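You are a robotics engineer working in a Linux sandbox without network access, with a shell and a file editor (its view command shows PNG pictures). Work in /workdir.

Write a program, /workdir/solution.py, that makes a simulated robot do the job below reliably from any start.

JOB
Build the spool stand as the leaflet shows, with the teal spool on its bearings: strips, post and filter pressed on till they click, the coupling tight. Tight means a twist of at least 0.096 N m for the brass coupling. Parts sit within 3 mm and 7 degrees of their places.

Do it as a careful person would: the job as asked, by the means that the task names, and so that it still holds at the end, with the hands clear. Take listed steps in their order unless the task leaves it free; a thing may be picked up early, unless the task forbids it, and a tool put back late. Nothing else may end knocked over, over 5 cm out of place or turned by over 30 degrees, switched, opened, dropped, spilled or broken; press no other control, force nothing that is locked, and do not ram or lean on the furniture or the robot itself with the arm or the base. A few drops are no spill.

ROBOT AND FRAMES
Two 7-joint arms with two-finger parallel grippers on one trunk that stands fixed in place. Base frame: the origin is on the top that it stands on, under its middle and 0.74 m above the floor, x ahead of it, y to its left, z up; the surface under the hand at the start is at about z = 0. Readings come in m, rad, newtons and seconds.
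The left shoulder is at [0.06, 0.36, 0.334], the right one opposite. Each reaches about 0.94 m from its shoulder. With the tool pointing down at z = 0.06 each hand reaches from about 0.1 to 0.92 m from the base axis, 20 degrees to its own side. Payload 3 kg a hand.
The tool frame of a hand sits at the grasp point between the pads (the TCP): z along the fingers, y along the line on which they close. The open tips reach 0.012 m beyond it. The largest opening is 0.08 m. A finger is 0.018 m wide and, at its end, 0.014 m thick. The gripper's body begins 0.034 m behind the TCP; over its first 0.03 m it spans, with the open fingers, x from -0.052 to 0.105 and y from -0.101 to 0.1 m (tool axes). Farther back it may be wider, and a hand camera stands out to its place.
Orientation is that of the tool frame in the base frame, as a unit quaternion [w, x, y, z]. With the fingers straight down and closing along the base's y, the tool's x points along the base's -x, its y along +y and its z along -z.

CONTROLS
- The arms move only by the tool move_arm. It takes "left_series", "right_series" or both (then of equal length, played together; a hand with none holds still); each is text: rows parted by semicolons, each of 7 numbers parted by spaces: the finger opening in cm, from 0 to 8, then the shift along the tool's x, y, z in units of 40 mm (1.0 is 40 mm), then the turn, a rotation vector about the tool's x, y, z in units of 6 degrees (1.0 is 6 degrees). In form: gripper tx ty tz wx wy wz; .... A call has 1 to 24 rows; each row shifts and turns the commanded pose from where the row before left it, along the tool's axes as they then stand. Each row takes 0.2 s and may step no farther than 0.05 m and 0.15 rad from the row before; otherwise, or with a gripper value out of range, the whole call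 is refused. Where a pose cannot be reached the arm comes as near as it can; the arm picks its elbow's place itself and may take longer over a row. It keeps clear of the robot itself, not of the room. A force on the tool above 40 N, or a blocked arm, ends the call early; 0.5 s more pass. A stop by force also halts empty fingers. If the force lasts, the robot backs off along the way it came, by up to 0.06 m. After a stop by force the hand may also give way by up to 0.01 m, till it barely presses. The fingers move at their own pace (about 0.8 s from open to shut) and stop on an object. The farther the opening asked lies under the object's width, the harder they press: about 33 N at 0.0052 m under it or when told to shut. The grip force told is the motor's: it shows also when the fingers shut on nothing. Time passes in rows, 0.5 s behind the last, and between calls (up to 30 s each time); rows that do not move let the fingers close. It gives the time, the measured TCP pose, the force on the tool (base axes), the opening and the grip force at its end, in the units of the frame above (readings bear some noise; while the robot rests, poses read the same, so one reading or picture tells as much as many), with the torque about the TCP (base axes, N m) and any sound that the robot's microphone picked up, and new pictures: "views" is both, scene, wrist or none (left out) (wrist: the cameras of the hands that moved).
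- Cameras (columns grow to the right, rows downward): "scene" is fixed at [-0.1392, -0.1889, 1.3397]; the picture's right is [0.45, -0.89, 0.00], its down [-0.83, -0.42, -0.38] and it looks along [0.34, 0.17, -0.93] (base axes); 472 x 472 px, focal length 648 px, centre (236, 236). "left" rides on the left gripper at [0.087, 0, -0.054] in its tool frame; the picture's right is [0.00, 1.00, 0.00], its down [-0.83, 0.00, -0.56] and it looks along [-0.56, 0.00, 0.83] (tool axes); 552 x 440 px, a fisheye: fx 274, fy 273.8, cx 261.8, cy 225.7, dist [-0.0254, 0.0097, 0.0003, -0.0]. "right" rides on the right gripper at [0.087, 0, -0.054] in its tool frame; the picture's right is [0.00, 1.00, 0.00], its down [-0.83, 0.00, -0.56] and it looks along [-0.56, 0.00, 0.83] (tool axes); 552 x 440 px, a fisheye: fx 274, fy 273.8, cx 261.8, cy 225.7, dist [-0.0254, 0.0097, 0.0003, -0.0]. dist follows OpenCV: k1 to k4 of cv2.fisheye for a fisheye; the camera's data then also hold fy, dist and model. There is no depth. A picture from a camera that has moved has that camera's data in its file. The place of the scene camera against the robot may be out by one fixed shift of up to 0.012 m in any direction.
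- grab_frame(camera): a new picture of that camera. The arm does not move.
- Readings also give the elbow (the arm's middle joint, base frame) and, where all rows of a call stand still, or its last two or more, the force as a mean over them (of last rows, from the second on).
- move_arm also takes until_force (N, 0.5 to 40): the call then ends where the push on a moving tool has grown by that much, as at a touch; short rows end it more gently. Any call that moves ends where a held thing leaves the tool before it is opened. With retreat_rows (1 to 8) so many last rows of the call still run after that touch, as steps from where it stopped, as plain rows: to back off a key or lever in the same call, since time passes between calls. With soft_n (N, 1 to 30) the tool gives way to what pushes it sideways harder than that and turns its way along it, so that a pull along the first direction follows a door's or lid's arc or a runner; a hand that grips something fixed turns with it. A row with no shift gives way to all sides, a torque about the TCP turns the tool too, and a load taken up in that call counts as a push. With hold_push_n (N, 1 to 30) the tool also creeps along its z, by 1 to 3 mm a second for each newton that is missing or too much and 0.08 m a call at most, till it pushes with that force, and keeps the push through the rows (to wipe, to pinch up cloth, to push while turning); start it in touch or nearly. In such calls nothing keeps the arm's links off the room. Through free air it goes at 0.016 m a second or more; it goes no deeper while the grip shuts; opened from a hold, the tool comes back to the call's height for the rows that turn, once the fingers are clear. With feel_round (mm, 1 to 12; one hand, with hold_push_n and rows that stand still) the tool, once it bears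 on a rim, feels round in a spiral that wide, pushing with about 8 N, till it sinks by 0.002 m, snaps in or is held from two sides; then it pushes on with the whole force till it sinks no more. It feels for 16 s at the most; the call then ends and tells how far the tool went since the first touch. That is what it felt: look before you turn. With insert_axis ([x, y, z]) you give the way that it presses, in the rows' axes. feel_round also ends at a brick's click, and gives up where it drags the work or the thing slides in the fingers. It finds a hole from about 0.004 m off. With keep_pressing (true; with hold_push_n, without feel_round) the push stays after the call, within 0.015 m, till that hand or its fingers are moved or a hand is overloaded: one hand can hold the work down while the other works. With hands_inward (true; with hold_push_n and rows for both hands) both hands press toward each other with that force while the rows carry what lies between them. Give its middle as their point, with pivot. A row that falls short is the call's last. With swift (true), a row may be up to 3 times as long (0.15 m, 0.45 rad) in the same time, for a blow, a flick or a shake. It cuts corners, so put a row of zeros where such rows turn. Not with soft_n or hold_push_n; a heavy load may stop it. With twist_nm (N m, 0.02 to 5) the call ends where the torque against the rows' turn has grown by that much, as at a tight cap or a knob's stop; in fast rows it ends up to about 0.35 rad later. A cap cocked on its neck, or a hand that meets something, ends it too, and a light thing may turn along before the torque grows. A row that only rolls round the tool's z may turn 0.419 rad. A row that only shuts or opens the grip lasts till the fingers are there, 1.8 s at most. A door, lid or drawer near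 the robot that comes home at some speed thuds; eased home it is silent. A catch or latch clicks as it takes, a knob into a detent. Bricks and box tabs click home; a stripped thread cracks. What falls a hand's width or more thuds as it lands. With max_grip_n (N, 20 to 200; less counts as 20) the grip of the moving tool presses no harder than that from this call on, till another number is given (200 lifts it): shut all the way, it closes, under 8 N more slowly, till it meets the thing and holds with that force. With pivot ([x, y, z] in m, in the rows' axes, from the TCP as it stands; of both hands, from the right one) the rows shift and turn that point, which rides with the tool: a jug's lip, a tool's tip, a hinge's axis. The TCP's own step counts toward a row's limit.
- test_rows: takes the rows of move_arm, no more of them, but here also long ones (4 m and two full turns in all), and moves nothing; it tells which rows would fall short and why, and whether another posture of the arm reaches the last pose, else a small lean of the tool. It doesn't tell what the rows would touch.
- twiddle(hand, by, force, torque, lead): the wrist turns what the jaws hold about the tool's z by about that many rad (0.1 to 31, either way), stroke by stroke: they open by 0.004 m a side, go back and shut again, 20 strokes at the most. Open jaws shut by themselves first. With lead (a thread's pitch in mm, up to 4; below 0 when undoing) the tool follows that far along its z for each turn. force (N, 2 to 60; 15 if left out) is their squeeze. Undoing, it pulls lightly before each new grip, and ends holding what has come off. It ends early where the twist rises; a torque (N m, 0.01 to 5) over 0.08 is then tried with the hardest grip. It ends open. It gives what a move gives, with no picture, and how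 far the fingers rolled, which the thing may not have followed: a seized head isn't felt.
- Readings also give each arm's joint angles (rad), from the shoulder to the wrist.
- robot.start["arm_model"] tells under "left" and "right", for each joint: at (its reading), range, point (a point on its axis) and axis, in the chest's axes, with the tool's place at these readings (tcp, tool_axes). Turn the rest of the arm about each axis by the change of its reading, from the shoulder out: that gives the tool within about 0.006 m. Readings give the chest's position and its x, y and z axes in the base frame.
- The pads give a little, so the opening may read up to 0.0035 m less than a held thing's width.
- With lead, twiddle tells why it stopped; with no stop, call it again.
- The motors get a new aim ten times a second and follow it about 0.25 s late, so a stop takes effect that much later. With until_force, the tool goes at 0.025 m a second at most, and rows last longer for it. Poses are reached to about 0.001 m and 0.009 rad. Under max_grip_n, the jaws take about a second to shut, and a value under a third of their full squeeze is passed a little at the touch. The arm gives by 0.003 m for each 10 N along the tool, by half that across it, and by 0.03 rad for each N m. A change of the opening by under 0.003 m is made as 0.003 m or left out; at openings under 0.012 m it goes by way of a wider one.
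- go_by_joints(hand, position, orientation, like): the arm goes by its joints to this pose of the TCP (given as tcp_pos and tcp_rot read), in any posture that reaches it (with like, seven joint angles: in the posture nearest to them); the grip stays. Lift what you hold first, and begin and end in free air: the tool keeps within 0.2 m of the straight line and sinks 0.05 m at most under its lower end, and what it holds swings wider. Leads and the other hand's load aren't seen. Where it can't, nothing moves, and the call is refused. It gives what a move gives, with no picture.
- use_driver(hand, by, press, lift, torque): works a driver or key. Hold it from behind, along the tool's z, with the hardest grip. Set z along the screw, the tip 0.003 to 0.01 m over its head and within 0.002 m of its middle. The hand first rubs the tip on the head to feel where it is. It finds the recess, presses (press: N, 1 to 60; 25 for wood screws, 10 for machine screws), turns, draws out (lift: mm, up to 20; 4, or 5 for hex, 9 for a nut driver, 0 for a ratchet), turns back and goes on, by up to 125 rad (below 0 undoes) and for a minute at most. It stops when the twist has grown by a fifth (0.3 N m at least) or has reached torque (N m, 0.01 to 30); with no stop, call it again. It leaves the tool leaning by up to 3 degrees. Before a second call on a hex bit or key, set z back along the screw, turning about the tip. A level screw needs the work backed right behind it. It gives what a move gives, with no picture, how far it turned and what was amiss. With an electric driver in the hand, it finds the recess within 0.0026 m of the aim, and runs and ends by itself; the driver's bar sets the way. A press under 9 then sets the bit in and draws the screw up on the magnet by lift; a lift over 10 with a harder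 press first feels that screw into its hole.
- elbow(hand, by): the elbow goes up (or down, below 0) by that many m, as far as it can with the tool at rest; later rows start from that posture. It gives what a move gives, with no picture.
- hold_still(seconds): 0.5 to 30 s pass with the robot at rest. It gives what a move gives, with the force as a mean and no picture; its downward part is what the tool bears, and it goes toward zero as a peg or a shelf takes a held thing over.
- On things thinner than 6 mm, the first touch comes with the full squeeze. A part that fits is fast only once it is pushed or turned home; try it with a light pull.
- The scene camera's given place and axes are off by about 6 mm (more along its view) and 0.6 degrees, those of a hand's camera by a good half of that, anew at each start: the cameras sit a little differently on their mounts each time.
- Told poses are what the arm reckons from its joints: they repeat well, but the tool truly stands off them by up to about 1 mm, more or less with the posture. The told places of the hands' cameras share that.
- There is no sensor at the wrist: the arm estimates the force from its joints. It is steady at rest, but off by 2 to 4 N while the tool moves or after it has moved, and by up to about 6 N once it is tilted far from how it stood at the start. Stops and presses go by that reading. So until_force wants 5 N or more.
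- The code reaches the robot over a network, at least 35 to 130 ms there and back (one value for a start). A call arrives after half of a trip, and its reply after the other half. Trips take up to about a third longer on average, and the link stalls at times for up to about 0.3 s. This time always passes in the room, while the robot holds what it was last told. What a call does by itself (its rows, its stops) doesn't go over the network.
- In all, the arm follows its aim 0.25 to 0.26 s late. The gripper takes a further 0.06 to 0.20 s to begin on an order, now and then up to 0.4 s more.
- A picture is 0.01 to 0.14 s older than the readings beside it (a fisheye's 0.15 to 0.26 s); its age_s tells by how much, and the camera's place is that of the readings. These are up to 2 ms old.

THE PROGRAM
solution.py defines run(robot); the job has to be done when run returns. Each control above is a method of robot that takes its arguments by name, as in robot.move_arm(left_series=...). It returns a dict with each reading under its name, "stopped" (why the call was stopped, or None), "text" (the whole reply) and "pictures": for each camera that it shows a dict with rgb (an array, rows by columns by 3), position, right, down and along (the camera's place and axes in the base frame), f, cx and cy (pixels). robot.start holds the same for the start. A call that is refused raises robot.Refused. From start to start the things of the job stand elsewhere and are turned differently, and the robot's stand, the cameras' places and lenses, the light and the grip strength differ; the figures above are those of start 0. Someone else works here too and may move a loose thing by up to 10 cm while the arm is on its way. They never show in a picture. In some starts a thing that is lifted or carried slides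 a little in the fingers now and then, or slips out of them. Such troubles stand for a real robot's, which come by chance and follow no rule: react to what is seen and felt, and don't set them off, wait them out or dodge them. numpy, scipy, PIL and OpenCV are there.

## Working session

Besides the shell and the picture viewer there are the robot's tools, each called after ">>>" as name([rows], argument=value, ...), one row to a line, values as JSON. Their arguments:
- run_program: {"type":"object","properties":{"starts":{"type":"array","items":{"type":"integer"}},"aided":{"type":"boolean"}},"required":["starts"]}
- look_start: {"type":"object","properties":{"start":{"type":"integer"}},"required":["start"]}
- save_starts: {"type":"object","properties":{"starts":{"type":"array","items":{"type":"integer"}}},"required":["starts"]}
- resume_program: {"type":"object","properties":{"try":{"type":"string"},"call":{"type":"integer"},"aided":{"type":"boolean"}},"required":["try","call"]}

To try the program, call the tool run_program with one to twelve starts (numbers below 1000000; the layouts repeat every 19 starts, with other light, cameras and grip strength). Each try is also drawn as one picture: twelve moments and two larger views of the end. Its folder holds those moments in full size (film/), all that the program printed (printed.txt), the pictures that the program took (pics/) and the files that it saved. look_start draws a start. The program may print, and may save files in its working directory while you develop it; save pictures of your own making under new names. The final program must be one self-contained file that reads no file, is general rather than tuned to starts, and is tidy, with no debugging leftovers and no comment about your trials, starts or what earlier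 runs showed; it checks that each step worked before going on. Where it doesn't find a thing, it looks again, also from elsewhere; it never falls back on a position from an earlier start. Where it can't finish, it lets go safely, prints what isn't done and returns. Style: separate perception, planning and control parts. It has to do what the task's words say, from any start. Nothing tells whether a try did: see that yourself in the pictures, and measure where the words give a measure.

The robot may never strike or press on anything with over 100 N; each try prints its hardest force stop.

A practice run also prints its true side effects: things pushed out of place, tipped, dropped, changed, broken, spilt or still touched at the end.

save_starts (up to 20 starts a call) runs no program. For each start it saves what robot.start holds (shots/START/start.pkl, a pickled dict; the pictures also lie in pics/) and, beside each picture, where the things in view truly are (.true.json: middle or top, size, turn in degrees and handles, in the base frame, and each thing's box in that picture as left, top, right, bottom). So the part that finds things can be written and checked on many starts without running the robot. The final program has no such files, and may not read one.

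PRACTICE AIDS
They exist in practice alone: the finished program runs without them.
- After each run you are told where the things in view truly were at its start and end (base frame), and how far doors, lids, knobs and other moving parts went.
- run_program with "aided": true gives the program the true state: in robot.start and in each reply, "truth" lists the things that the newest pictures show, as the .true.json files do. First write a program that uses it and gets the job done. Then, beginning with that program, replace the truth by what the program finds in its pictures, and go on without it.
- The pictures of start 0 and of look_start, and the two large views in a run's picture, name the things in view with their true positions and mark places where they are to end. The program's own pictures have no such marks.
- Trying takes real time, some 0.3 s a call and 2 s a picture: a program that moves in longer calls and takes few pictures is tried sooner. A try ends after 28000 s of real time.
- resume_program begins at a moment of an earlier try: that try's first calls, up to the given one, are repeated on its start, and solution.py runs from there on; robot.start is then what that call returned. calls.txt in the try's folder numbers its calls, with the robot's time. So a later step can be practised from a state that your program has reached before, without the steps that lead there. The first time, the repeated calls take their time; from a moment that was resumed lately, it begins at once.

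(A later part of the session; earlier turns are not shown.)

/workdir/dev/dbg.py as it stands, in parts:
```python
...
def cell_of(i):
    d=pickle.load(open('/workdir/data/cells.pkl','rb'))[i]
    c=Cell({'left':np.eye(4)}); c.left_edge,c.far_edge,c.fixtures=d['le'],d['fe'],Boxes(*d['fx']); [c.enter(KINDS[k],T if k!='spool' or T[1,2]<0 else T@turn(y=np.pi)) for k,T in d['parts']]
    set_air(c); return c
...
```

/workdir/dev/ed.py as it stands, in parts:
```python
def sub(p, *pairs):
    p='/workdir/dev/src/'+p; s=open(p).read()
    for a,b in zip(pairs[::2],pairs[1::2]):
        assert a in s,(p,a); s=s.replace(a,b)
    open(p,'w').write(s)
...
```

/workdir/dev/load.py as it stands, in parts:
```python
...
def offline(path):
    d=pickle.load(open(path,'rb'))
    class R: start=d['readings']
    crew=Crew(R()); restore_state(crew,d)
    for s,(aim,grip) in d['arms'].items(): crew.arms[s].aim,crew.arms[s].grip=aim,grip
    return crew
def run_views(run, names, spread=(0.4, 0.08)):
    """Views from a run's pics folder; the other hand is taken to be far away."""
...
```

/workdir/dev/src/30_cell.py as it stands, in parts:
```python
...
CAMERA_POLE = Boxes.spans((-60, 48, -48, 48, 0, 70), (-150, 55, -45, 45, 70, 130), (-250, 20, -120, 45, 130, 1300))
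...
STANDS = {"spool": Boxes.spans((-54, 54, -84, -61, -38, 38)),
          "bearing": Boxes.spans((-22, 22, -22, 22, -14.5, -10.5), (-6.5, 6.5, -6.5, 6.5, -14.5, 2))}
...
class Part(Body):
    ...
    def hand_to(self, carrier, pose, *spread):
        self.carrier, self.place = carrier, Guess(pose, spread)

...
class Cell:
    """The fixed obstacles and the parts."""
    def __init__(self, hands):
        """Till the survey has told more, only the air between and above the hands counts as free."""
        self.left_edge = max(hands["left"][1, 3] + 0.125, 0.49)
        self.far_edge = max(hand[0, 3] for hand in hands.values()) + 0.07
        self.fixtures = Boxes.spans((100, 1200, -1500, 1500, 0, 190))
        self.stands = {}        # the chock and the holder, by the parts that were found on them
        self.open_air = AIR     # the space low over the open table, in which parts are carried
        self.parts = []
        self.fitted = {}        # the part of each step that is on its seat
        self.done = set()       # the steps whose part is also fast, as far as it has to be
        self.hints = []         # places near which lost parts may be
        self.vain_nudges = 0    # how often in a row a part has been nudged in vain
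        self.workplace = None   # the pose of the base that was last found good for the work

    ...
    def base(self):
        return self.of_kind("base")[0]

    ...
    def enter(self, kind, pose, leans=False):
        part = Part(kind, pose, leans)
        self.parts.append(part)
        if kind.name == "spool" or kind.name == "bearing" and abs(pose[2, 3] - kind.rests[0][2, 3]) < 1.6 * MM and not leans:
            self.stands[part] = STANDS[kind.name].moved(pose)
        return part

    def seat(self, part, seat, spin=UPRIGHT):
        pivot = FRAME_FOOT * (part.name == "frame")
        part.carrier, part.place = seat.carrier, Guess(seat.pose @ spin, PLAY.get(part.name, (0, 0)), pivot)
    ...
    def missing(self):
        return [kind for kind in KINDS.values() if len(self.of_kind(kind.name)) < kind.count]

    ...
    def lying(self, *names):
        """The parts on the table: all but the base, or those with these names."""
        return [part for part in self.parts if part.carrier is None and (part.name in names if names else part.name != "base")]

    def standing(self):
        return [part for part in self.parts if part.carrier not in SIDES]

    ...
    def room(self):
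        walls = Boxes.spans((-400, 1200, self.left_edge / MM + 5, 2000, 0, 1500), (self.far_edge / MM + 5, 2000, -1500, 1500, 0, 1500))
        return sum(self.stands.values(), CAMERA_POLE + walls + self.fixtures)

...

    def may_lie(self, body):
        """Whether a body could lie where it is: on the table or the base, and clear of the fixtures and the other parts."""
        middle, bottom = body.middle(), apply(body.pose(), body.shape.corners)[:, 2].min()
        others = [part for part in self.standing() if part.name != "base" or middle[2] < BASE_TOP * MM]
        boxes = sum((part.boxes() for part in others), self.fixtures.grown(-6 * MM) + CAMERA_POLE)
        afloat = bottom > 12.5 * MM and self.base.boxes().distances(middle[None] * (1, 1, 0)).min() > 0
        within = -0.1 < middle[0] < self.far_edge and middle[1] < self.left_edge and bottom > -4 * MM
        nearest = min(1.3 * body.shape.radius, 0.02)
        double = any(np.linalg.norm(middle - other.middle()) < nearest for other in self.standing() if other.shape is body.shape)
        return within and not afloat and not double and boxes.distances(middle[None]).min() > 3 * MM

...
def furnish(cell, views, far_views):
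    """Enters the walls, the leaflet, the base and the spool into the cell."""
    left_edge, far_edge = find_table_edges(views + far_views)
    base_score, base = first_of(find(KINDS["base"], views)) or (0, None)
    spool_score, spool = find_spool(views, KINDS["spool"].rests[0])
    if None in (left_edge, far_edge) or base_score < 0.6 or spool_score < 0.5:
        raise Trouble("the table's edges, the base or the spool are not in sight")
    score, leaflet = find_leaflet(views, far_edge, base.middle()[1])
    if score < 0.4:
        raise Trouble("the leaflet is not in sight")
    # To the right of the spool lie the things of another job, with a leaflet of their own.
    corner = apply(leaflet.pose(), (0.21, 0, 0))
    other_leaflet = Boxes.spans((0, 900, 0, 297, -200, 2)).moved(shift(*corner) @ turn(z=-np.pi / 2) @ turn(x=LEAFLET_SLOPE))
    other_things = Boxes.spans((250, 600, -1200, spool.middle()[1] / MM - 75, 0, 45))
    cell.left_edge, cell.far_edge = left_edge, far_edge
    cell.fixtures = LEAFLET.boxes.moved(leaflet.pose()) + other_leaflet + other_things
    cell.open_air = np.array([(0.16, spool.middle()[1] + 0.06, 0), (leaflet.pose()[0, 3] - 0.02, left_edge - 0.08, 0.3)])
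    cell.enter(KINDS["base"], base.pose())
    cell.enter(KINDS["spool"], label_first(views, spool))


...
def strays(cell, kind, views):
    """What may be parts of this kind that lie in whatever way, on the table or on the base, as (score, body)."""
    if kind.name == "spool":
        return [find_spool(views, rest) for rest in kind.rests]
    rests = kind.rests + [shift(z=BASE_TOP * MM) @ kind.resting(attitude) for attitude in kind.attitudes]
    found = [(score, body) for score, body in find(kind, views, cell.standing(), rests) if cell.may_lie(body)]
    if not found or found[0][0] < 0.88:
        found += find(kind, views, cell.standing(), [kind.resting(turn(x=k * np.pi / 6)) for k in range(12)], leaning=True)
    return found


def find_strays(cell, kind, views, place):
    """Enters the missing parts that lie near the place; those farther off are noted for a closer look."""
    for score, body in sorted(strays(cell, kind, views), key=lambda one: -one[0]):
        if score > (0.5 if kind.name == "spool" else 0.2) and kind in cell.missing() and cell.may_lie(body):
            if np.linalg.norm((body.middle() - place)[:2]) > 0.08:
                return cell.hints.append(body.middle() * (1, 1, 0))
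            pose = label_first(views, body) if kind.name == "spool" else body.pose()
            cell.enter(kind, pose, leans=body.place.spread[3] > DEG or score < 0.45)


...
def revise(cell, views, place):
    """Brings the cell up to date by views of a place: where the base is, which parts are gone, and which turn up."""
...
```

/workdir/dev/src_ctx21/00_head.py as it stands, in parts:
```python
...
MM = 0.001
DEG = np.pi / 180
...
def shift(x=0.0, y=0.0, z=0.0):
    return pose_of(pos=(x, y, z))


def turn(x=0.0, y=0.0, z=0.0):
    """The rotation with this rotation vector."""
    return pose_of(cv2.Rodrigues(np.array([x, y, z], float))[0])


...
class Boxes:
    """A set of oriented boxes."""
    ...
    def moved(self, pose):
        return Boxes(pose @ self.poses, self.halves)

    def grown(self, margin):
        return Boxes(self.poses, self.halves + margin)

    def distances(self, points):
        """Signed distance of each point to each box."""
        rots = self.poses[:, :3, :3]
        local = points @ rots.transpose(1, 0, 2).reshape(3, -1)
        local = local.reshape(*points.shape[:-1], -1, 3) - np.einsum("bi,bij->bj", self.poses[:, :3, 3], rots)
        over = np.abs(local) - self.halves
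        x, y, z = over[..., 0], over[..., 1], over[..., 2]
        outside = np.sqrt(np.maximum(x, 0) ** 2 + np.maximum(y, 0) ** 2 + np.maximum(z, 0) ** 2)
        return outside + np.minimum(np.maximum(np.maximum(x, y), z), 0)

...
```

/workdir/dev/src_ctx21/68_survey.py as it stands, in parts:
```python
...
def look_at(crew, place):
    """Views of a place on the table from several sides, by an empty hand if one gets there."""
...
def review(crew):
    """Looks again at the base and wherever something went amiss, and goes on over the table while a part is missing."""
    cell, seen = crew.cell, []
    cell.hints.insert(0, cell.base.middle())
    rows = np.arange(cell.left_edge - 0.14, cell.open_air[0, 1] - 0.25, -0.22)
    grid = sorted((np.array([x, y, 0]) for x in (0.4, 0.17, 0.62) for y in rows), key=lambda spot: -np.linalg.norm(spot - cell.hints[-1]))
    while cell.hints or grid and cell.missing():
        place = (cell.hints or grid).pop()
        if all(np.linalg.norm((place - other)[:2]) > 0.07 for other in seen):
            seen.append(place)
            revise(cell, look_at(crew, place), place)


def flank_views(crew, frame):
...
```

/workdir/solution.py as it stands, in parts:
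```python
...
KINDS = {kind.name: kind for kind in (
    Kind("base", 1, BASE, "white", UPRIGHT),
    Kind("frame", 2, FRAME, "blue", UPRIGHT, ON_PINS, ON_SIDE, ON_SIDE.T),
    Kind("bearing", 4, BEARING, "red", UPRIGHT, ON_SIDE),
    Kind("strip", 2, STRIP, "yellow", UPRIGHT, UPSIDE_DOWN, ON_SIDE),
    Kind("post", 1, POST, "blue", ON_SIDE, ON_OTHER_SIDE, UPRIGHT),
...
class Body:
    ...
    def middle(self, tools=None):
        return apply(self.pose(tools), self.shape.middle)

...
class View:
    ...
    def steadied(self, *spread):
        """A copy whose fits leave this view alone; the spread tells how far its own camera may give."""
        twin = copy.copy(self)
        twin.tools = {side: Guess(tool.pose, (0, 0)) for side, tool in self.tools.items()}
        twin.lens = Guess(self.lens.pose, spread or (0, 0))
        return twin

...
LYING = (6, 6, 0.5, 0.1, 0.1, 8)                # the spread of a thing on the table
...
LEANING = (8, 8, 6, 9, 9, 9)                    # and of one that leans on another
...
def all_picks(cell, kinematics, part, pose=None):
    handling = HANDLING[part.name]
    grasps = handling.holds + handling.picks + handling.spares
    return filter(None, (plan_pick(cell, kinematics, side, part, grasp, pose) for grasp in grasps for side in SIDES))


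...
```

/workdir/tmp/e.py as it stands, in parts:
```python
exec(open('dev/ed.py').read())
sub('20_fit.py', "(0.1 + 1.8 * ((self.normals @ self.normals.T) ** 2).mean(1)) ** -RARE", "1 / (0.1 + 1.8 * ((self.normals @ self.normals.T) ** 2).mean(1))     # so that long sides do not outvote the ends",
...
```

```bash
cd /workdir && export OMP_NUM_THREADS=1 OPENBLAS_NUM_THREADS=1; rm -rf dev/src_v5; cp -r dev/src dev/src_v5; python3 - <<'EOF'
exec(open('dev/ed.py').read())
sub('00_head.py', '''    def distances(self, points):
        """Signed distance''', '''    def notched(self, place, half):
        """What is left of boxes that lie along the axes, once an upright square shaft round the place is cut out of them."""
        spans = []
        for low, high in zip(self.poses[:, :3, 3] - self.halves, self.poses[:, :3, 3] + self.halves):
            (x0, y0, _), (x1, y1, _) = np.clip([place - half, place + half], low, high)
            pieces = [(low[0], x0, low[1], high[1]), (x1, high[0], low[1], high[1]), (x0, x1, low[1], y0), (x0, x1, y1, high[1])]
            spans += [(*piece, low[2], high[2]) for piece in pieces if piece[0] < piece[1] and piece[2] < piece[3]]
        return Boxes.spans(*np.divide(spans, MM))

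    def distances(self, points):
        """Signed distance''')
sub('30_cell.py', '''        self.stands = {}        # the chock''', '''        self.foreign = Boxes()  # the space that is left to the things of another job
        self.stands = {}        # the chock''')
sub('30_cell.py', '''        self.vain_nudges = 0 ''', '''        self.searched = False   # whether the last search of the table has left a part missing
        self.vain_nudges = 0 ''')
sub('30_cell.py', '''            self.stands[part] = STANDS[kind.name].moved(pose)
        return part
''', '''            self.stands[part] = STANDS[kind.name].moved(pose)
        if (self.foreign.distances(part.middle()[None]) < 0.015).any():
            self.foreign = self.foreign.notched(part.middle(), kind.shape.radius + 0.04)
        return part
''')
sub('30_cell.py', "CAMERA_POLE + walls + self.fixtures)", "CAMERA_POLE + walls + self.fixtures + self.foreign)")
sub('30_cell.py', '''    def may_lie(self, body):
        """Whether a body could lie where it is: on the table or the base, and clear of the fixtures and the other parts."""
''', '''    def may_lie(self, body, score=0.0):
        """Whether a body could lie where it is: on the table or the base, and clear of the fixtures and the other parts.

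        Among the things of the other job only a good match counts, and only once the rest of the table has been searched.
        """
        barred = self.fixtures if self.searched and score > 0.6 else self.fixtures + self.foreign
''')
sub('30_cell.py', "self.fixtures.grown(-6 * MM) + CAMERA_POLE)", "barred.grown(-6 * MM) + CAMERA_POLE)")
sub('30_cell.py', '''    other_things = Boxes.spans((250, 600, -1200, spool.middle()[1] / MM - 75, 0, 45))
''', '''    cell.foreign = Boxes.spans((250, 600, -1200, spool.middle()[1] / MM - 75, 0, 45))
''')
sub('30_cell.py', " + other_leaflet + other_things", " + other_leaflet")
sub('30_cell.py', "cell.standing(), rests) if cell.may_lie(body)]", "cell.standing(), rests) if cell.may_lie(body, score)]")
sub('30_cell.py', '''else 0.2) and kind in cell.missing() and cell.may_lie(body):''', '''else 0.2) and kind in cell.missing() and cell.may_lie(body, score):''')
sub('68_survey.py', '''            revise(cell, look_at(crew, place), place)
''', '''            revise(cell, look_at(crew, place), place)
    cell.searched = bool(cell.missing())
''')
EOF
cat > dev/t_notch.py <<'EOF'
exec(open('/workdir/dev/load.py').read())
crew = offline('/workdir/runs/095_start17/ck_0050.pkl'); K = crew.kinematics
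run = '097_start207'
cell = cell_of(17); cell.foreign = Boxes(cell.fixtures.poses[-1:], cell.fixtures.halves[-1:])
cell.fixtures = Boxes(cell.fixtures.poses[:-1], cell.fixtures.halves[:-1]); cell.parts = [p for p in cell.parts if p.name in ('base', 'spool')]
cell.base.hand_to(None, shift(.345, .359) @ turn(z=124 * DEG), *LYING)
V = [v.steadied(0.7, 0.1) for v in run_views(run, ['2571_left', '2404_left', '2419_left'])]
for searched, place in ((False, (0.25, -0.05, 0)), (True, (0.4, 0.13, 0)), (True, (0.25, -0.05, 0))):
    cell.searched = searched; find_strays(cell, KINDS['coupling'], V, np.array(place)); print(searched, cell.hints, [(p.middle(), p.spread is LEANING) for p in cell.lying('coupling')])
print(np.hstack([cell.foreign.poses[:, :3, 3] - cell.foreign.halves, cell.foreign.poses[:, :3, 3] + cell.foreign.halves]))
part = cell.lying('coupling')[0]; print([(p.side, p.grasp.tilt, round(p.cost, 1)) for p in all_picks(cell, K, part)])
cell.foreign = cell.foreign.notched(np.array([.3, -.2, 0]), .05); print(len(cell.foreign), cell.foreign.halves.min())
print(Cell({'left': np.eye(4)}).enter(KINDS['post'], np.eye(4)).name)
EOF
timeout 120 python3 dev/t_notch.py; python3 dev/build.py && python3 dev/unused.py; diff dev/final_v5.py solution.py
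```

```text
False [] []
True [array([ 0.257, -0.077,  0.   ])] []
True [array([ 0.257, -0.077,  0.   ])] [(array([ 0.257, -0.077,  0.009]), False)]
[[ 0.312 -1.2    0.     0.6    0.03   0.045]
 [ 0.25  -1.2    0.     0.312 -0.132  0.045]
 [ 0.25  -0.021  0.     0.312  0.03   0.045]]
[('left', 0, np.float64(0.1)), ('right', 0, np.float64(0.3)), ('left', 0, np.float64(0.7)), ('right', 0, np.float64(1.1)), ('left', 0, np.float64(1.4)), ('left', 0, np.float64(0.7)), ('right', 0, np.float64(0.9)), ('left', 0, np.float64(1.4)), ('right', 0, np.float64(1.5)), ('left', 0, np.float64(0.1)), ('right', 0, np.float64(0.3)), ('left', 0, np.float64(0.7)), ('right', 0, np.float64(0.9)), ('left', 0, np.float64(1.4)), ('right', 0, np.float64(1.5)), ('left', 0, np.float64(0.7)), ('right', 0, np.float64(0.9)), ('left', 0, np.float64(1.4)), ('right', 0, np.float64(1.5)), ('left', 0, np.float64(0.7)), ('right', 0, np.float64(0.3)), ('left', 0, np.float64(0.8)), ('right', 0, np.float64(0.9)), ('left', 0, np.float64(1.7)), ('right', 0, np.float64(0.9)), ('left', 0, np.float64(0.1)), ('right', 0, np.float64(0.3)), ('left', 0, np.float64(0.7)), ('right', 0, np.float64(0.9)), ('left', 0, np.float64(0.7)), ('right', 0, np.float64(0.9))]
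8 1.3877787807814457e-17
post
once []
attr never read set()
undefined {'ndimage', 'functools', 'np', 're', 'trouble', 'Rotation', 'contextlib', 'refusal', 'itertools', 'copy', 'cv2', 'ConvexHull'}
long [] 166847
122a123,131
>     def notched(self, place, half):
>         """What is left of boxes that lie along the axes, once an upright square shaft round the place is cut out of them."""
>         spans = []
>         for low, high in zip(self.poses[:, :3, 3] - self.halves, self.poses[:, :3, 3] + self.halves):
>             (x0, y0, _), (x1, y1, _) = np.clip([place - half, place + half], low, high)
>             pieces = [(low[0], x0, low[1], high[1]), (x1, high[0], low[1], high[1]), (x0, x1, low[1], y0), (x0, x1, y1, high[1])]
>             spans += [(*piece, low[2], high[2]) for piece in pieces if piece[0] < piece[1] and piece[2] < piece[3]]
>         return Boxes.spans(*np.divide(spans, MM))
> 
840a850
>         self.foreign = Boxes()  # the space that is left to the things of another job
846a857
>         self.searched = False   # whether the last search of the table has left a part missing
868a880,881
>         if (self.foreign.distances(part.middle()[None]) < 0.015).any():
>             self.foreign = self.foreign.notched(part.middle(), kind.shape.radius + 0.04)
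927c940
<         return sum(self.stands.values(), CAMERA_POLE + walls + self.fixtures)
---
>         return sum(self.stands.values(), CAMERA_POLE + walls + self.fixtures + self.foreign)
932,933c945,950
<     def may_lie(self, body):
<         """Whether a body could lie where it is: on the table or the base, and clear of the fixtures and the other parts."""
---
>     def may_lie(self, body, score=0.0):
>         """Whether a body could lie where it is: on the table or the base, and clear of the fixtures and the other parts.
> 
>         Among the things of the other job only a good match counts, and only once the rest of the table has been searched.
>         """
>         barred = self.fixtures if self.searched and score > 0.6 else self.fixtures + self.foreign
936c953
<         boxes = sum((part.boxes() for part in others), self.fixtures.grown(-6 * MM) + CAMERA_POLE)
---
>         boxes = sum((part.boxes() for part in others), barred.grown(-6 * MM) + CAMERA_POLE)
965c982
<     other_things = Boxes.spans((250, 600, -1200, spool.middle()[1] / MM - 75, 0, 45))
---
>     cell.foreign = Boxes.spans((250, 600, -1200, spool.middle()[1] / MM - 75, 0, 45))
967c984
<     cell.fixtures = LEAFLET.boxes.moved(leaflet.pose()) + other_leaflet + other_things
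---
>     cell.fixtures = LEAFLET.boxes.moved(leaflet.pose()) + other_leaflet
997c1014
<     found = [(score, body) for score, body in find(kind, views, cell.standing(), rests) if cell.may_lie(body)]
---
>     found = [(score, body) for score, body in find(kind, views, cell.standing(), rests) if cell.may_lie(body, score)]
1006c1023
<         if score > (0.5 if kind.name == "spool" else 0.2) and kind in cell.missing() and cell.may_lie(body):
---
>         if score > (0.5 if kind.name == "spool" else 0.2) and kind in cell.missing() and cell.may_lie(body, score):
2489a2507
>     cell.searched = bool(cell.missing())
```

```bash
cd /workdir && export OMP_NUM_THREADS=1 OPENBLAS_NUM_THREADS=1; python3 - <<'EOF'
exec(open('dev/ed.py').read())
sub('00_head.py', "if piece[0] < piece[1] and piece[2] < piece[3]]", "if min(piece[1] - piece[0], piece[3] - piece[2]) > MM]")
EOF
timeout 120 python3 dev/t_notch.py | cut -c1-150; python3 dev/build.py && python3 dev/unused.py; cp solution.py dev/final_v6.py; rm -rf dev/src_v6; cp -r dev/src dev/src_v6; pkill -f t_shove
```

```text
False [] []
True [array([ 0.257, -0.077,  0.   ])] []
True [array([ 0.257, -0.077,  0.   ])] [(array([ 0.257, -0.077,  0.009]), False)]
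[[ 0.312 -1.2    0.     0.6    0.03   0.045]
 [ 0.25  -1.2    0.     0.312 -0.132  0.045]
 [ 0.25  -0.021  0.     0.312  0.03   0.045]]
[('left', 0, np.float64(0.1)), ('right', 0, np.float64(0.3)), ('left', 0, np.float64(0.7)), ('right', 0, np.float64(1.1)), ('left', 0, np.float64(1.4)
6 0.008952388384275645
post
once []
attr never read set()
undefined {'itertools', 'np', 'Rotation', 'functools', 're', 'refusal', 'copy', 'trouble', 'contextlib', 'ConvexHull', 'ndimage', 'cv2'}
long [] 166854
```

>>> run_program(starts=[209,210,211,212,213,214,215,216,217,226])

```text
start 209: the program ran to its end; ended at 1873 s after 1322 calls; force stops 0; side effects: none; picture: runs/098_start209/film.png
truly, at the start (base frame, m): white stand base middle [0.216, 0.11, 0.007], turned -177.0 degrees; blue side frame middle [0.482, 0.282, 0.012], turned 23.0 degrees; blue side frame middle [0.389, -0.001, 0.012], turned -16.0 degrees; ball bearing middle [0.319, -0.193, 0.015], turned -96.0 degrees; ball bearing middle [0.36, -0.197, 0.015], turned -96.0 degrees; ball bearing middle [0.402, -0.201, 0.015], turned -96.0 degrees; ball bearing middle [0.444, -0.206, 0.015], turned -96.0 degrees; teal filament spool middle [0.448, -0.287, 0.084], turned -10.0 degrees; yellow cover strip middle [0.424, 0.133, 0.005], turned -100.0 degrees; yellow cover strip middle [0.483, 0.15, 0.005], turned -90.0 degrees; blue guide post middle [0.332, 0.192, 0.01], turned -45.0 degrees; brass coupling middle [0.311, 0.121, 0.009], turned -113.0 degrees; pink dust filter middle [0.118, 0.177, 0.011], turned -51.0 degrees; leaflet middle [0.618, 0.005, 0.133], turned -92.0 degrees; grey spool chock middle [0.448, -0.287, 0.011], turned -100.0 degrees; grey bearing holder middle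 [0.381, -0.199, 0.008], turned -96.0 degrees
truly, at the end (base frame, m): white stand base middle [0.328, 0.045, 0.007], turned -126.0 degrees; blue side frame middle [0.322, 0.081, 0.027], turned 144.0 degrees; blue side frame middle [0.292, 0.04, 0.027], turned -36.0 degrees; ball bearing middle [0.254, 0.065, 0.037], turned -36.0 degrees; ball bearing middle [0.327, 0.011, 0.037], turned -37.0 degrees; teal filament spool middle [0.307, 0.061, 0.116], turned -36.0 degrees; yellow cover strip middle [0.285, 0.031, 0.037], turned 144.0 degrees; yellow cover strip middle [0.329, 0.09, 0.037], turned 144.0 degrees; blue guide post middle [0.39, 0.0, 0.042], turned -126.0 degrees; brass coupling middle [0.39, 0.0, 0.083], turned 84.0 degrees; pink dust filter middle [0.39, 0.0, 0.101], turned 43.0 degrees; grey bearing holder middle [0.381, -0.199, 0.008], turned -96.0 degrees; grey spool chock middle [0.448, -0.287, 0.011], turned -100.0 degrees; leaflet middle [0.618, 0.005, 0.133], turned -92.0 degrees; green motor driver middle [0.365, -0.395, 0.011], turned -90.0 degrees; blue radio module middle [0.425, -0.395, 0.007], turned -90.0 degrees
Trouble: the pictures of the base do not agree.
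Trouble: there is no way to the bearing's place.
Trouble: the coupling has come too near to something else.
The stand is built.

start 210: the program ran to its end; ended at 1562 s after 1143 calls; force stops 0; side effects: none; picture: runs/098_start210/film.png
truly, at the start (base frame, m): white stand base middle [0.353, -0.06, 0.007], turned -106.0 degrees; blue side frame middle [0.169, 0.188, 0.012], turned 32.0 degrees; blue side frame middle [0.284, 0.354, 0.012], turned 26.0 degrees; ball bearing middle [0.194, -0.174, 0.015], turned -91.0 degrees; ball bearing middle [0.236, -0.175, 0.015], turned -91.0 degrees; ball bearing middle [0.278, -0.176, 0.015], turned -91.0 degrees; ball bearing middle [0.32, -0.177, 0.015], turned -91.0 degrees; teal filament spool middle [0.375, -0.27, 0.084], turned -13.0 degrees; yellow cover strip middle [0.422, 0.095, 0.005], turned -94.0 degrees; yellow cover strip middle [0.505, 0.147, 0.005], turned -93.0 degrees; blue guide post middle [0.522, 0.307, 0.01], turned -159.0 degrees; brass coupling middle [0.189, 0.099, 0.009], turned -80.0 degrees; pink dust filter middle [0.341, 0.202, 0.011], turned 107.0 degrees; leaflet middle [0.634, -0.02, 0.133], turned -90.0 degrees; blue radio module middle [0.425, -0.395, 0.007], turned -90.0 degrees; leaflet middle [0.634, -0.62, 0.133], turned -90.0 degrees
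truly, at the end (base frame, m): white stand base middle [0.318, 0.061, 0.007], turned -151.0 degrees; blue side frame middle [0.284, 0.072, 0.027], turned -61.0 degrees; blue side frame middle [0.328, 0.096, 0.027], turned 119.0 degrees; teal filament spool middle [0.306, 0.084, 0.116], turned -61.0 degrees; yellow cover strip middle [0.274, 0.066, 0.037], turned -61.0 degrees; blue guide post middle [0.355, -0.006, 0.042], turned -152.0 degrees; brass coupling middle [0.355, -0.006, 0.083], turned -2.0 degrees; pink dust filter middle [0.355, -0.006, 0.101], turned 16.0 degrees; leaflet middle [0.634, -0.02, 0.133], turned -90.0 degrees
The stand is built.

start 211: the program ran to its end; ended at 1938 s after 1464 calls; force stops 0; side effects: none; picture: runs/098_start211/film.png
truly, at the start (base frame, m): white stand base middle [0.37, 0.009, 0.007], turned -80.0 degrees; blue side frame middle [0.125, -0.066, 0.012], turned 127.0 degrees; blue side frame middle [0.276, 0.196, 0.012], turned -114.0 degrees; ball bearing middle [0.343, -0.169, 0.015], turned -102.0 degrees; ball bearing middle [0.384, -0.178, 0.015], turned -102.0 degrees; ball bearing middle [0.425, -0.186, 0.015], turned -102.0 degrees; ball bearing middle [0.466, -0.195, 0.015], turned -102.0 degrees; teal filament spool middle [0.296, -0.273, 0.084], turned -3.0 degrees; yellow cover strip middle [0.371, 0.167, 0.005], turned -90.0 degrees; yellow cover strip middle [0.448, 0.175, 0.005], turned -85.0 degrees; blue guide post middle [0.586, 0.248, 0.01], turned 137.0 degrees; pink dust filter middle [0.407, 0.319, 0.011], turned -2.0 degrees; leaflet middle [0.623, -0.024, 0.133], turned -91.0 degrees; blue radio module middle [0.425, -0.395, 0.007], turned -90.0 degrees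; grey bearing holder middle [0.404, -0.182, 0.008], turned -102.0 degrees; green motor driver middle [0.415, -0.45, 0.011], turned -90.0 degrees
truly, at the end (base frame, m): white stand base middle [0.368, 0.009, 0.007], turned -80.0 degrees; blue side frame middle [0.347, -0.02, 0.027], turned 10.0 degrees; teal filament spool middle [0.343, 0.003, 0.116], turned 10.0 degrees; yellow cover strip middle [0.336, 0.04, 0.037], turned 10.0 degrees; yellow cover strip middle [0.349, -0.032, 0.037], turned 10.0 degrees; blue guide post middle [0.443, 0.023, 0.042], turned 100.0 degrees; brass coupling middle [0.443, 0.023, 0.083], turned 130.0 degrees; pink dust filter middle [0.443, 0.023, 0.101], turned 69.0 degrees; leaflet middle [0.623, -0.024, 0.133], turned -91.0 degrees; leaflet middle [0.634, -0.62, 0.133], turned -90.0 degrees; grey bearing holder middle [0.404, -0.182, 0.008], turned -102.0 degrees
Trouble: the right hand is shut and empty.
Trouble: the right hand is shut and empty.
Trouble: the arms find no free way.
Trouble: the right hand is shut and empty.
Trouble: the left hand is shut and empty.
The stand is built.

start 212: the program ran to its end; ended at 1535 s after 1185 calls; force stops 0; side effects: none; picture: runs/098_start212/film.png
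truly, at the start (base frame, m): white stand base middle [0.329, -0.006, 0.007], turned 87.0 degrees; blue side frame middle [0.478, 0.307, 0.012], turned 112.0 degrees; blue side frame middle [0.364, 0.135, 0.012], turned -92.0 degrees; ball bearing middle [0.174, -0.125, 0.015], turned -103.0 degrees; ball bearing middle [0.215, -0.134, 0.015], turned -103.0 degrees; ball bearing middle [0.256, -0.144, 0.015], turned -103.0 degrees; ball bearing middle [0.297, -0.153, 0.015], turned -103.0 degrees; teal filament spool middle [0.353, -0.26, 0.084], turned -12.0 degrees; yellow cover strip middle [0.428, 0.135, 0.005], turned -93.0 degrees; yellow cover strip middle [0.477, 0.153, 0.005], turned -91.0 degrees; blue guide post middle [0.266, 0.341, 0.01], turned 96.0 degrees; brass coupling middle [0.238, 0.272, 0.009], turned -83.0 degrees; pink dust filter middle [0.29, 0.191, 0.011], turned -32.0 degrees; leaflet middle [0.617, -0.002, 0.133], turned -91.0 degrees; grey spool chock middle [0.353, -0.26, 0.011], turned -102.0 degrees; blue radio module middle [0.425, -0.395, 0.007], turned -90.0 degrees
truly, at the end (base frame, m): white stand base middle [0.324, -0.007, 0.007], turned 85.0 degrees; blue side frame middle [0.352, 0.016, 0.027], turned 175.0 degrees; blue side frame middle [0.348, -0.034, 0.027], turned -5.0 degrees; teal filament spool middle [0.35, -0.009, 0.116], turned 175.0 degrees; yellow cover strip middle [0.353, 0.028, 0.037], turned -5.0 degrees; yellow cover strip middle [0.347, -0.045, 0.037], turned -5.0 degrees; blue guide post middle [0.248, 0.0, 0.042], turned -95.0 degrees; pink dust filter middle [0.248, 0.0, 0.101], turned 96.0 degrees; green motor driver middle [0.415, -0.45, 0.011], turned -90.0 degrees; leaflet middle [0.634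, -0.62, 0.133], turned -90.0 degrees; purple motor driver middle [0.365, -0.45, 0.011], turned -90.0 degrees; blue radio module middle [0.425, -0.395, 0.007], turned -90.0 degrees; green motor driver middle [0.365, -0.395, 0.011], turned -90.0 degrees; green motor driver middle [0.315, -0.45, 0.011], turned -90.0 degrees; purple motor driver middle [0.315, -0.395, 0.011], turned -90.0 degrees; orange fan bridge middle [0.475, -0.62, 0.008], turned -90.0 degrees
The stand is built.

start 213: the program ran to its end; ended at 2231 s after 1561 calls; force stops 0; side effects: none; picture: runs/098_start213/film.png
truly, at the start (base frame, m): white stand base middle [0.402, -0.024, 0.007], turned -47.0 degrees; blue side frame middle [0.184, -0.017, 0.012], turned -142.0 degrees; blue side frame middle [0.474, 0.269, 0.012], turned 7.0 degrees; ball bearing middle [0.235, -0.171, 0.015], turned -90.0 degrees; ball bearing middle [0.277, -0.171, 0.015], turned -90.0 degrees; ball bearing middle [0.319, -0.171, 0.015], turned -90.0 degrees; ball bearing middle [0.361, -0.171, 0.015], turned -90.0 degrees; teal filament spool middle [0.433, -0.259, 0.084], turned 16.0 degrees; yellow cover strip middle [0.404, 0.16, 0.005], turned -82.0 degrees; yellow cover strip middle [0.466, 0.157, 0.005], turned -90.0 degrees; blue guide post middle [0.308, 0.226, 0.01], turned -23.0 degrees; brass coupling middle [0.3, 0.369, 0.009], turned 173.0 degrees; pink dust filter middle [0.195, 0.112, 0.011], turned -5.0 degrees; grey spool chock middle [0.433, -0.259, 0.011], turned -74.0 degrees; blue radio module middle [0.425, -0.395, 0.007], turned -90.0 degrees; green motor driver middle [0.365, -0.395, 0.011], turned -90.0 degrees
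truly, at the end (base frame, m): white stand base middle [0.347, 0.007, 0.007], turned -47.0 degrees; blue side frame middle [0.345, -0.029, 0.027], turned 43.0 degrees; blue side frame middle [0.311, 0.008, 0.027], turned -137.0 degrees; ball bearing middle [0.276, -0.021, 0.037], turned 44.0 degrees; ball bearing middle [0.342, 0.04, 0.037], turned 28.0 degrees; ball bearing middle [0.315, -0.062, 0.037], turned -142.0 degrees; ball bearing middle [0.381, -0.001, 0.037], turned -139.0 degrees; teal filament spool middle [0.328, -0.011, 0.116], turned 43.0 degrees; yellow cover strip middle [0.353, -0.038, 0.037], turned 43.0 degrees; yellow cover strip middle [0.303, 0.016, 0.037], turned -137.0 degrees; blue guide post middle [0.403, 0.059, 0.042], turned -47.0 degrees; brass coupling middle [0.403, 0.059, 0.083], turned 163.0 degrees; pink dust filter middle [0.403, 0.059, 0.101], turned -115.0 degrees; leaflet middle [0.634, -0.02, 0.133], turned -90.0 degrees; grey spool chock middle [0.434, -0.26, 0.011], turned -75.0 degrees; grey bearing holder middle [0.298, -0.171, 0.008], turned -90.0 degrees
Trouble: the right hand is shut and empty.
Trouble: the left hand is shut and empty.
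Trouble: the right hand is shut and empty.
Trouble: the spool is not where it should be.
The stand is built.

start 214: the program ran to its end; ended at 1651 s after 1242 calls; force stops 0; side effects: none; picture: runs/098_start214/film.png
truly, at the start (base frame, m): white stand base middle [0.395, -0.046, 0.007], turned 90.0 degrees; blue side frame middle [0.301, 0.09, 0.012], turned -137.0 degrees; blue side frame middle [0.391, 0.301, 0.012], turned 57.0 degrees; ball bearing middle [0.263, -0.137, 0.015], turned -116.0 degrees; ball bearing middle [0.301, -0.155, 0.015], turned -116.0 degrees; ball bearing middle [0.339, -0.174, 0.015], turned -116.0 degrees; ball bearing middle [0.377, -0.192, 0.015], turned -116.0 degrees; teal filament spool middle [0.38, -0.283, 0.084], turned 6.0 degrees; yellow cover strip middle [0.426, 0.109, 0.005], turned -90.0 degrees; yellow cover strip middle [0.488, 0.083, 0.005], turned -86.0 degrees; blue guide post middle [0.207, 0.324, 0.01], turned -177.0 degrees; brass coupling middle [0.584, 0.279, 0.009], turned 122.0 degrees; pink dust filter middle [0.115, 0.197, 0.011], turned 176.0 degrees; leaflet middle [0.634, -0.02, 0.133], turned -90.0 degrees; blue radio module middle [0.425, -0.395, 0.007], turned -90.0 degrees; grey spool chock middle [0.38, -0.283, 0.011], turned -84.0 degrees
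truly, at the end (base frame, m): white stand base middle [0.357, -0.022, 0.007], turned 90.0 degrees; blue side frame middle [0.383, -0.048, 0.027], turned 0.0 degrees; blue side frame middle [0.383, 0.003, 0.027], turned 180.0 degrees; ball bearing middle [0.338, -0.051, 0.037], turned -1.0 degrees; teal filament spool middle [0.383, -0.022, 0.116], turned -180.0 degrees; yellow cover strip middle [0.383, -0.059, 0.037], turned 0.0 degrees; blue guide post middle [0.281, -0.022, 0.042], turned 90.0 degrees; brass coupling middle [0.281, -0.022, 0.083], turned -60.0 degrees; pink dust filter middle [0.281, -0.022, 0.101], turned -68.0 degrees; leaflet middle [0.634, -0.02, 0.133], turned -90.0 degrees; leaflet middle [0.634, -0.62, 0.133], turned -90.0 degrees; grey bearing holder middle [0.32, -0.164, 0.008], turned -116.0 degrees
Trouble: the filter lies the other way round.
The stand is built.

start 215: the program ran to its end; ended at 1505 s after 1126 calls; force stops 0; side effects: none; picture: runs/098_start215/film.png
truly, at the start (base frame, m): white stand base middle [0.356, -0.013, 0.007], turned -99.0 degrees; blue side frame middle [0.194, 0.147, 0.012], turned -14.0 degrees; blue side frame middle [0.203, 0.346, 0.012], turned 62.0 degrees; ball bearing middle [0.371, -0.137, 0.015], turned -121.0 degrees; ball bearing middle [0.408, -0.158, 0.015], turned -121.0 degrees; ball bearing middle [0.444, -0.179, 0.015], turned -121.0 degrees; ball bearing middle [0.48, -0.201, 0.015], turned -121.0 degrees; teal filament spool middle [0.393, -0.302, 0.084], turned -27.0 degrees; yellow cover strip middle [0.42, 0.136, 0.005], turned -83.0 degrees; yellow cover strip middle [0.499, 0.065, 0.005], turned -99.0 degrees; blue guide post middle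 [0.339, 0.219, 0.01], turned -45.0 degrees; brass coupling middle [0.474, 0.244, 0.009], turned 49.0 degrees; pink dust filter middle [0.411, 0.248, 0.011], turned -70.0 degrees; leaflet middle [0.634, -0.02, 0.133], turned -90.0 degrees; grey bearing holder middle [0.426, -0.169, 0.008], turned -121.0 degrees; grey spool chock middle [0.393, -0.302, 0.011], turned -117.0 degrees
truly, at the end (base frame, m): white stand base middle [0.359, -0.015, 0.007], turned -99.0 degrees; blue side frame middle [0.329, -0.036, 0.027], turned -9.0 degrees; blue side frame middle [0.337, 0.014, 0.027], turned 171.0 degrees; ball bearing middle [0.284, -0.032, 0.037], turned -7.0 degrees; ball bearing middle [0.374, -0.046, 0.037], turned -9.0 degrees; ball bearing middle [0.382, 0.01, 0.037], turned 169.0 degrees; teal filament spool middle [0.333, -0.01, 0.116], turned -9.0 degrees; yellow cover strip middle [0.328, -0.047, 0.037], turned -9.0 degrees; yellow cover strip middle [0.339, 0.025, 0.037], turned -9.0 degrees; blue guide post middle [0.434, -0.027, 0.042], turned 81.0 degrees; brass coupling middle [0.434, -0.027, 0.083], turned 112.0 degrees; pink dust filter middle [0.434, -0.027, 0.101], turned 111.0 degrees; leaflet middle [0.634, -0.02, 0.133], turned -90.0 degrees; grey bearing holder middle [0.426, -0.169, 0.008], turned -121.0 degrees; grey spool chock middle [0.393, -0.302, 0.011], turned -117.0 degrees; blue radio module middle [0.425, -0.395, 0.007], turned -90.0 degrees
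Trouble: the right hand is shut and empty.
The stand is built.

start 216: the program ran to its end; ended at 1532 s after 1208 calls; force stops 0; side effects: none; picture: runs/098_start216/film.png
truly, at the start (base frame, m): white stand base middle [0.204, -0.043, 0.007], turned 63.0 degrees; blue side frame middle [0.146, 0.184, 0.012], turned -57.0 degrees; blue side frame middle [0.346, 0.137, 0.012], turned 99.0 degrees; ball bearing middle [0.357, -0.142, 0.015], turned -73.0 degrees; ball bearing middle [0.397, -0.13, 0.015], turned -73.0 degrees; ball bearing middle [0.437, -0.118, 0.015], turned -73.0 degrees; ball bearing middle [0.477, -0.106, 0.015], turned -73.0 degrees; teal filament spool middle [0.365, -0.248, 0.084], turned 11.0 degrees; yellow cover strip middle [0.422, 0.133, 0.005], turned -101.0 degrees; yellow cover strip middle [0.483, 0.15, 0.005], turned -90.0 degrees; blue guide post middle [0.253, 0.336, 0.01], turned -111.0 degrees; brass coupling middle [0.44, 0.291, 0.009], turned -144.0 degrees; pink dust filter middle [0.376, 0.037, 0.011], turned 122.0 degrees; leaflet middle [0.619, -0.019, 0.133], turned -89.0 degrees; blue radio module middle [0.425, -0.395, 0.007], turned -90.0 degrees; grey bearing holder middle [0.417, -0.124, 0.008], turned -73.0 degrees
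truly, at the end (base frame, m): white stand base middle [0.28, -0.002, 0.007], turned 63.0 degrees; blue side frame middle [0.291, -0.036, 0.027], turned -27.0 degrees; blue side frame middle [0.314, 0.009, 0.027], turned 153.0 degrees; ball bearing middle [0.249, -0.018, 0.037], turned 155.0 degrees; teal filament spool middle [0.303, -0.014, 0.116], turned 153.0 degrees; yellow cover strip middle [0.286, -0.046, 0.037], turned -27.0 degrees; blue guide post middle [0.212, 0.033, 0.042], turned 63.0 degrees; pink dust filter middle [0.212, 0.033, 0.101], turned 170.0 degrees; grey bearing holder middle [0.417, -0.124, 0.008], turned -73.0 degrees; grey spool chock middle [0.365, -0.248, 0.011], turned -79.0 degrees; leaflet middle [0.619, -0.019, 0.133], turned -89.0 degrees; green motor driver middle [0.365, -0.395, 0.011], turned -90.0 degrees; blue radio module middle [0.425, -0.395, 0.007], turned -90.0 degrees; purple motor driver middle [0.315, -0.395, 0.011], turned -90.0 degrees
The stand is built.

start 217: the program ran to its end; ended at 1934 s after 1329 calls; force stops 0; side effects: none; picture: runs/098_start217/film.png
truly, at the start (base frame, m): white stand base middle [0.398, 0.093, 0.007], turned -101.0 degrees; blue side frame middle [0.201, 0.249, 0.012], turned -102.0 degrees; blue side frame middle [0.157, 0.055, 0.012], turned -115.0 degrees; ball bearing middle [0.221, -0.072, 0.015], turned -82.0 degrees; ball bearing middle [0.263, -0.066, 0.015], turned -82.0 degrees; ball bearing middle [0.304, -0.06, 0.015], turned -82.0 degrees; ball bearing middle [0.346, -0.055, 0.015], turned -82.0 degrees; teal filament spool middle [0.243, -0.18, 0.084], turned 6.0 degrees; yellow cover strip middle [0.369, 0.287, 0.005], turned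 -60.0 degrees; yellow cover strip middle [0.443, 0.244, 0.005], turned -91.0 degrees; blue guide post middle [0.356, 0.417, 0.01], turned 149.0 degrees; brass coupling middle [0.524, 0.314, 0.009], turned 178.0 degrees; pink dust filter middle [0.541, 0.445, 0.011], turned 151.0 degrees; leaflet middle [0.62, 0.073, 0.133], turned -88.0 degrees
truly, at the end (base frame, m): white stand base middle [0.326, 0.079, 0.007], turned -102.0 degrees; blue side frame middle [0.296, 0.059, 0.027], turned -12.0 degrees; blue side frame middle [0.306, 0.109, 0.027], turned 168.0 degrees; teal filament spool middle [0.301, 0.084, 0.116], turned -12.0 degrees; yellow cover strip middle [0.293, 0.048, 0.037], turned -12.0 degrees; yellow cover strip middle [0.308, 0.12, 0.037], turned 168.0 degrees; blue guide post middle [0.401, 0.063, 0.042], turned -102.0 degrees; brass coupling middle [0.401, 0.063, 0.083], turned 177.0 degrees; pink dust filter middle [0.401, 0.063, 0.101], turned -100.0 degrees; green motor driver middle [0.365, -0.295, 0.011], turned -90.0 degrees; blue radio module middle [0.425, -0.295, 0.007], turned -90.0 degrees; purple motor driver middle [0.315, -0.295, 0.011], turned -90.0 degrees; grey spool chock middle [0.243, -0.18, 0.011], turned -84.0 degrees; grey bearing holder middle [0.284, -0.063, 0.008], turned -82.0 degrees; purple motor driver middle [0.365, -0.35, 0.011], turned -90.0 degrees; green motor driver middle [0.415, -0.35, 0.011], turned -90.0 degrees
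Trouble: the table's edges, the base or the spool are not in sight.
Trouble: the left hand is shut and empty.
The stand is built.

start 226: the program ran to its end; ended at 1451 s after 912 calls; force stops 1, the hardest at 40 N; side effects: none; picture: runs/098_start226/film.png
truly, at the start (base frame, m): white stand base middle [0.336, 0.353, 0.007], turned 102.0 degrees; blue side frame middle [0.217, 0.5, 0.012], turned 6.0 degrees; blue side frame middle [0.352, 0.504, 0.012], turned -86.0 degrees; ball bearing middle [0.227, 0.215, 0.015], turned -92.0 degrees; ball bearing middle [0.269, 0.214, 0.015], turned -92.0 degrees; ball bearing middle [0.311, 0.213, 0.015], turned -92.0 degrees; ball bearing middle [0.353, 0.211, 0.015], turned -92.0 degrees; teal filament spool middle [0.386, 0.109, 0.084], turned -15.0 degrees; yellow cover strip middle [0.421, 0.514, 0.005], turned -94.0 degrees; yellow cover strip middle [0.477, 0.52, 0.005], turned -85.0 degrees; blue guide post middle [0.529, 0.686, 0.01], turned -166.0 degrees; brass coupling middle [0.176, 0.301, 0.009], turned -136.0 degrees; pink dust filter middle [0.17, 0.702, 0.011], turned -75.0 degrees; blue radio module middle [0.425, 0.005, 0.007], turned -90.0 degrees; green motor driver middle [0.415, -0.05, 0.011], turned -90.0 degrees; green motor driver middle [0.365, 0.005, 0.011], turned -90.0 degrees
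truly, at the end (base frame, m): white stand base middle [0.328, 0.267, 0.007], turned 130.0 degrees; blue side frame middle [0.29, 0.421, 0.012], turned 143.0 degrees; blue side frame middle [0.332, 0.303, 0.027], turned -140.0 degrees; ball bearing middle [0.236, 0.162, 0.015], turned -76.0 degrees; ball bearing middle [0.277, 0.173, 0.015], turned -77.0 degrees; ball bearing middle [0.317, 0.182, 0.015], turned -75.0 degrees; ball bearing middle [0.358, 0.192, 0.015], turned -75.0 degrees; teal filament spool middle [0.387, 0.11, 0.084], turned -15.0 degrees; yellow cover strip middle [0.421, 0.514, 0.005], turned -94.0 degrees; yellow cover strip middle [0.477, 0.52, 0.005], turned -85.0 degrees; blue guide post middle [0.529, 0.686, 0.01], turned -166.0 degrees; brass coupling middle [0.2, 0.368, 0.009], turned -161.0 degrees; pink dust filter middle [0.17, 0.702, 0.011], turned -75.0 degrees; leaflet middle [0.634, -0.22, 0.133], turned -90.0 degrees
Trouble: the arms find no free way.
Trouble: the base has not come to its place.
Trouble: the base has not come to its place.
Trouble: the left arm ended 13 mm short: stopped in row 1 (left hand): the arm was blocked (arm near the robot's body); the commanded pose is now the measured one.
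Trouble: the left hand is shut and empty.
Trouble: the frame is not where it should be.
Trouble: the frame is not where it should be.
Trouble: the frame is not where it should be.
Trouble: the frame is not where it should be.
Trouble: the frame is not where it should be.
Trouble: the frame is not where it should be.
Trouble: the frame is not where it should be.
Trouble: the frame is not where it should be.
Giving up: there have been too many troubles. Not done: frame, bearing, bearing, bearing, bearing, strip, strip, post, coupling, filter, spool
```

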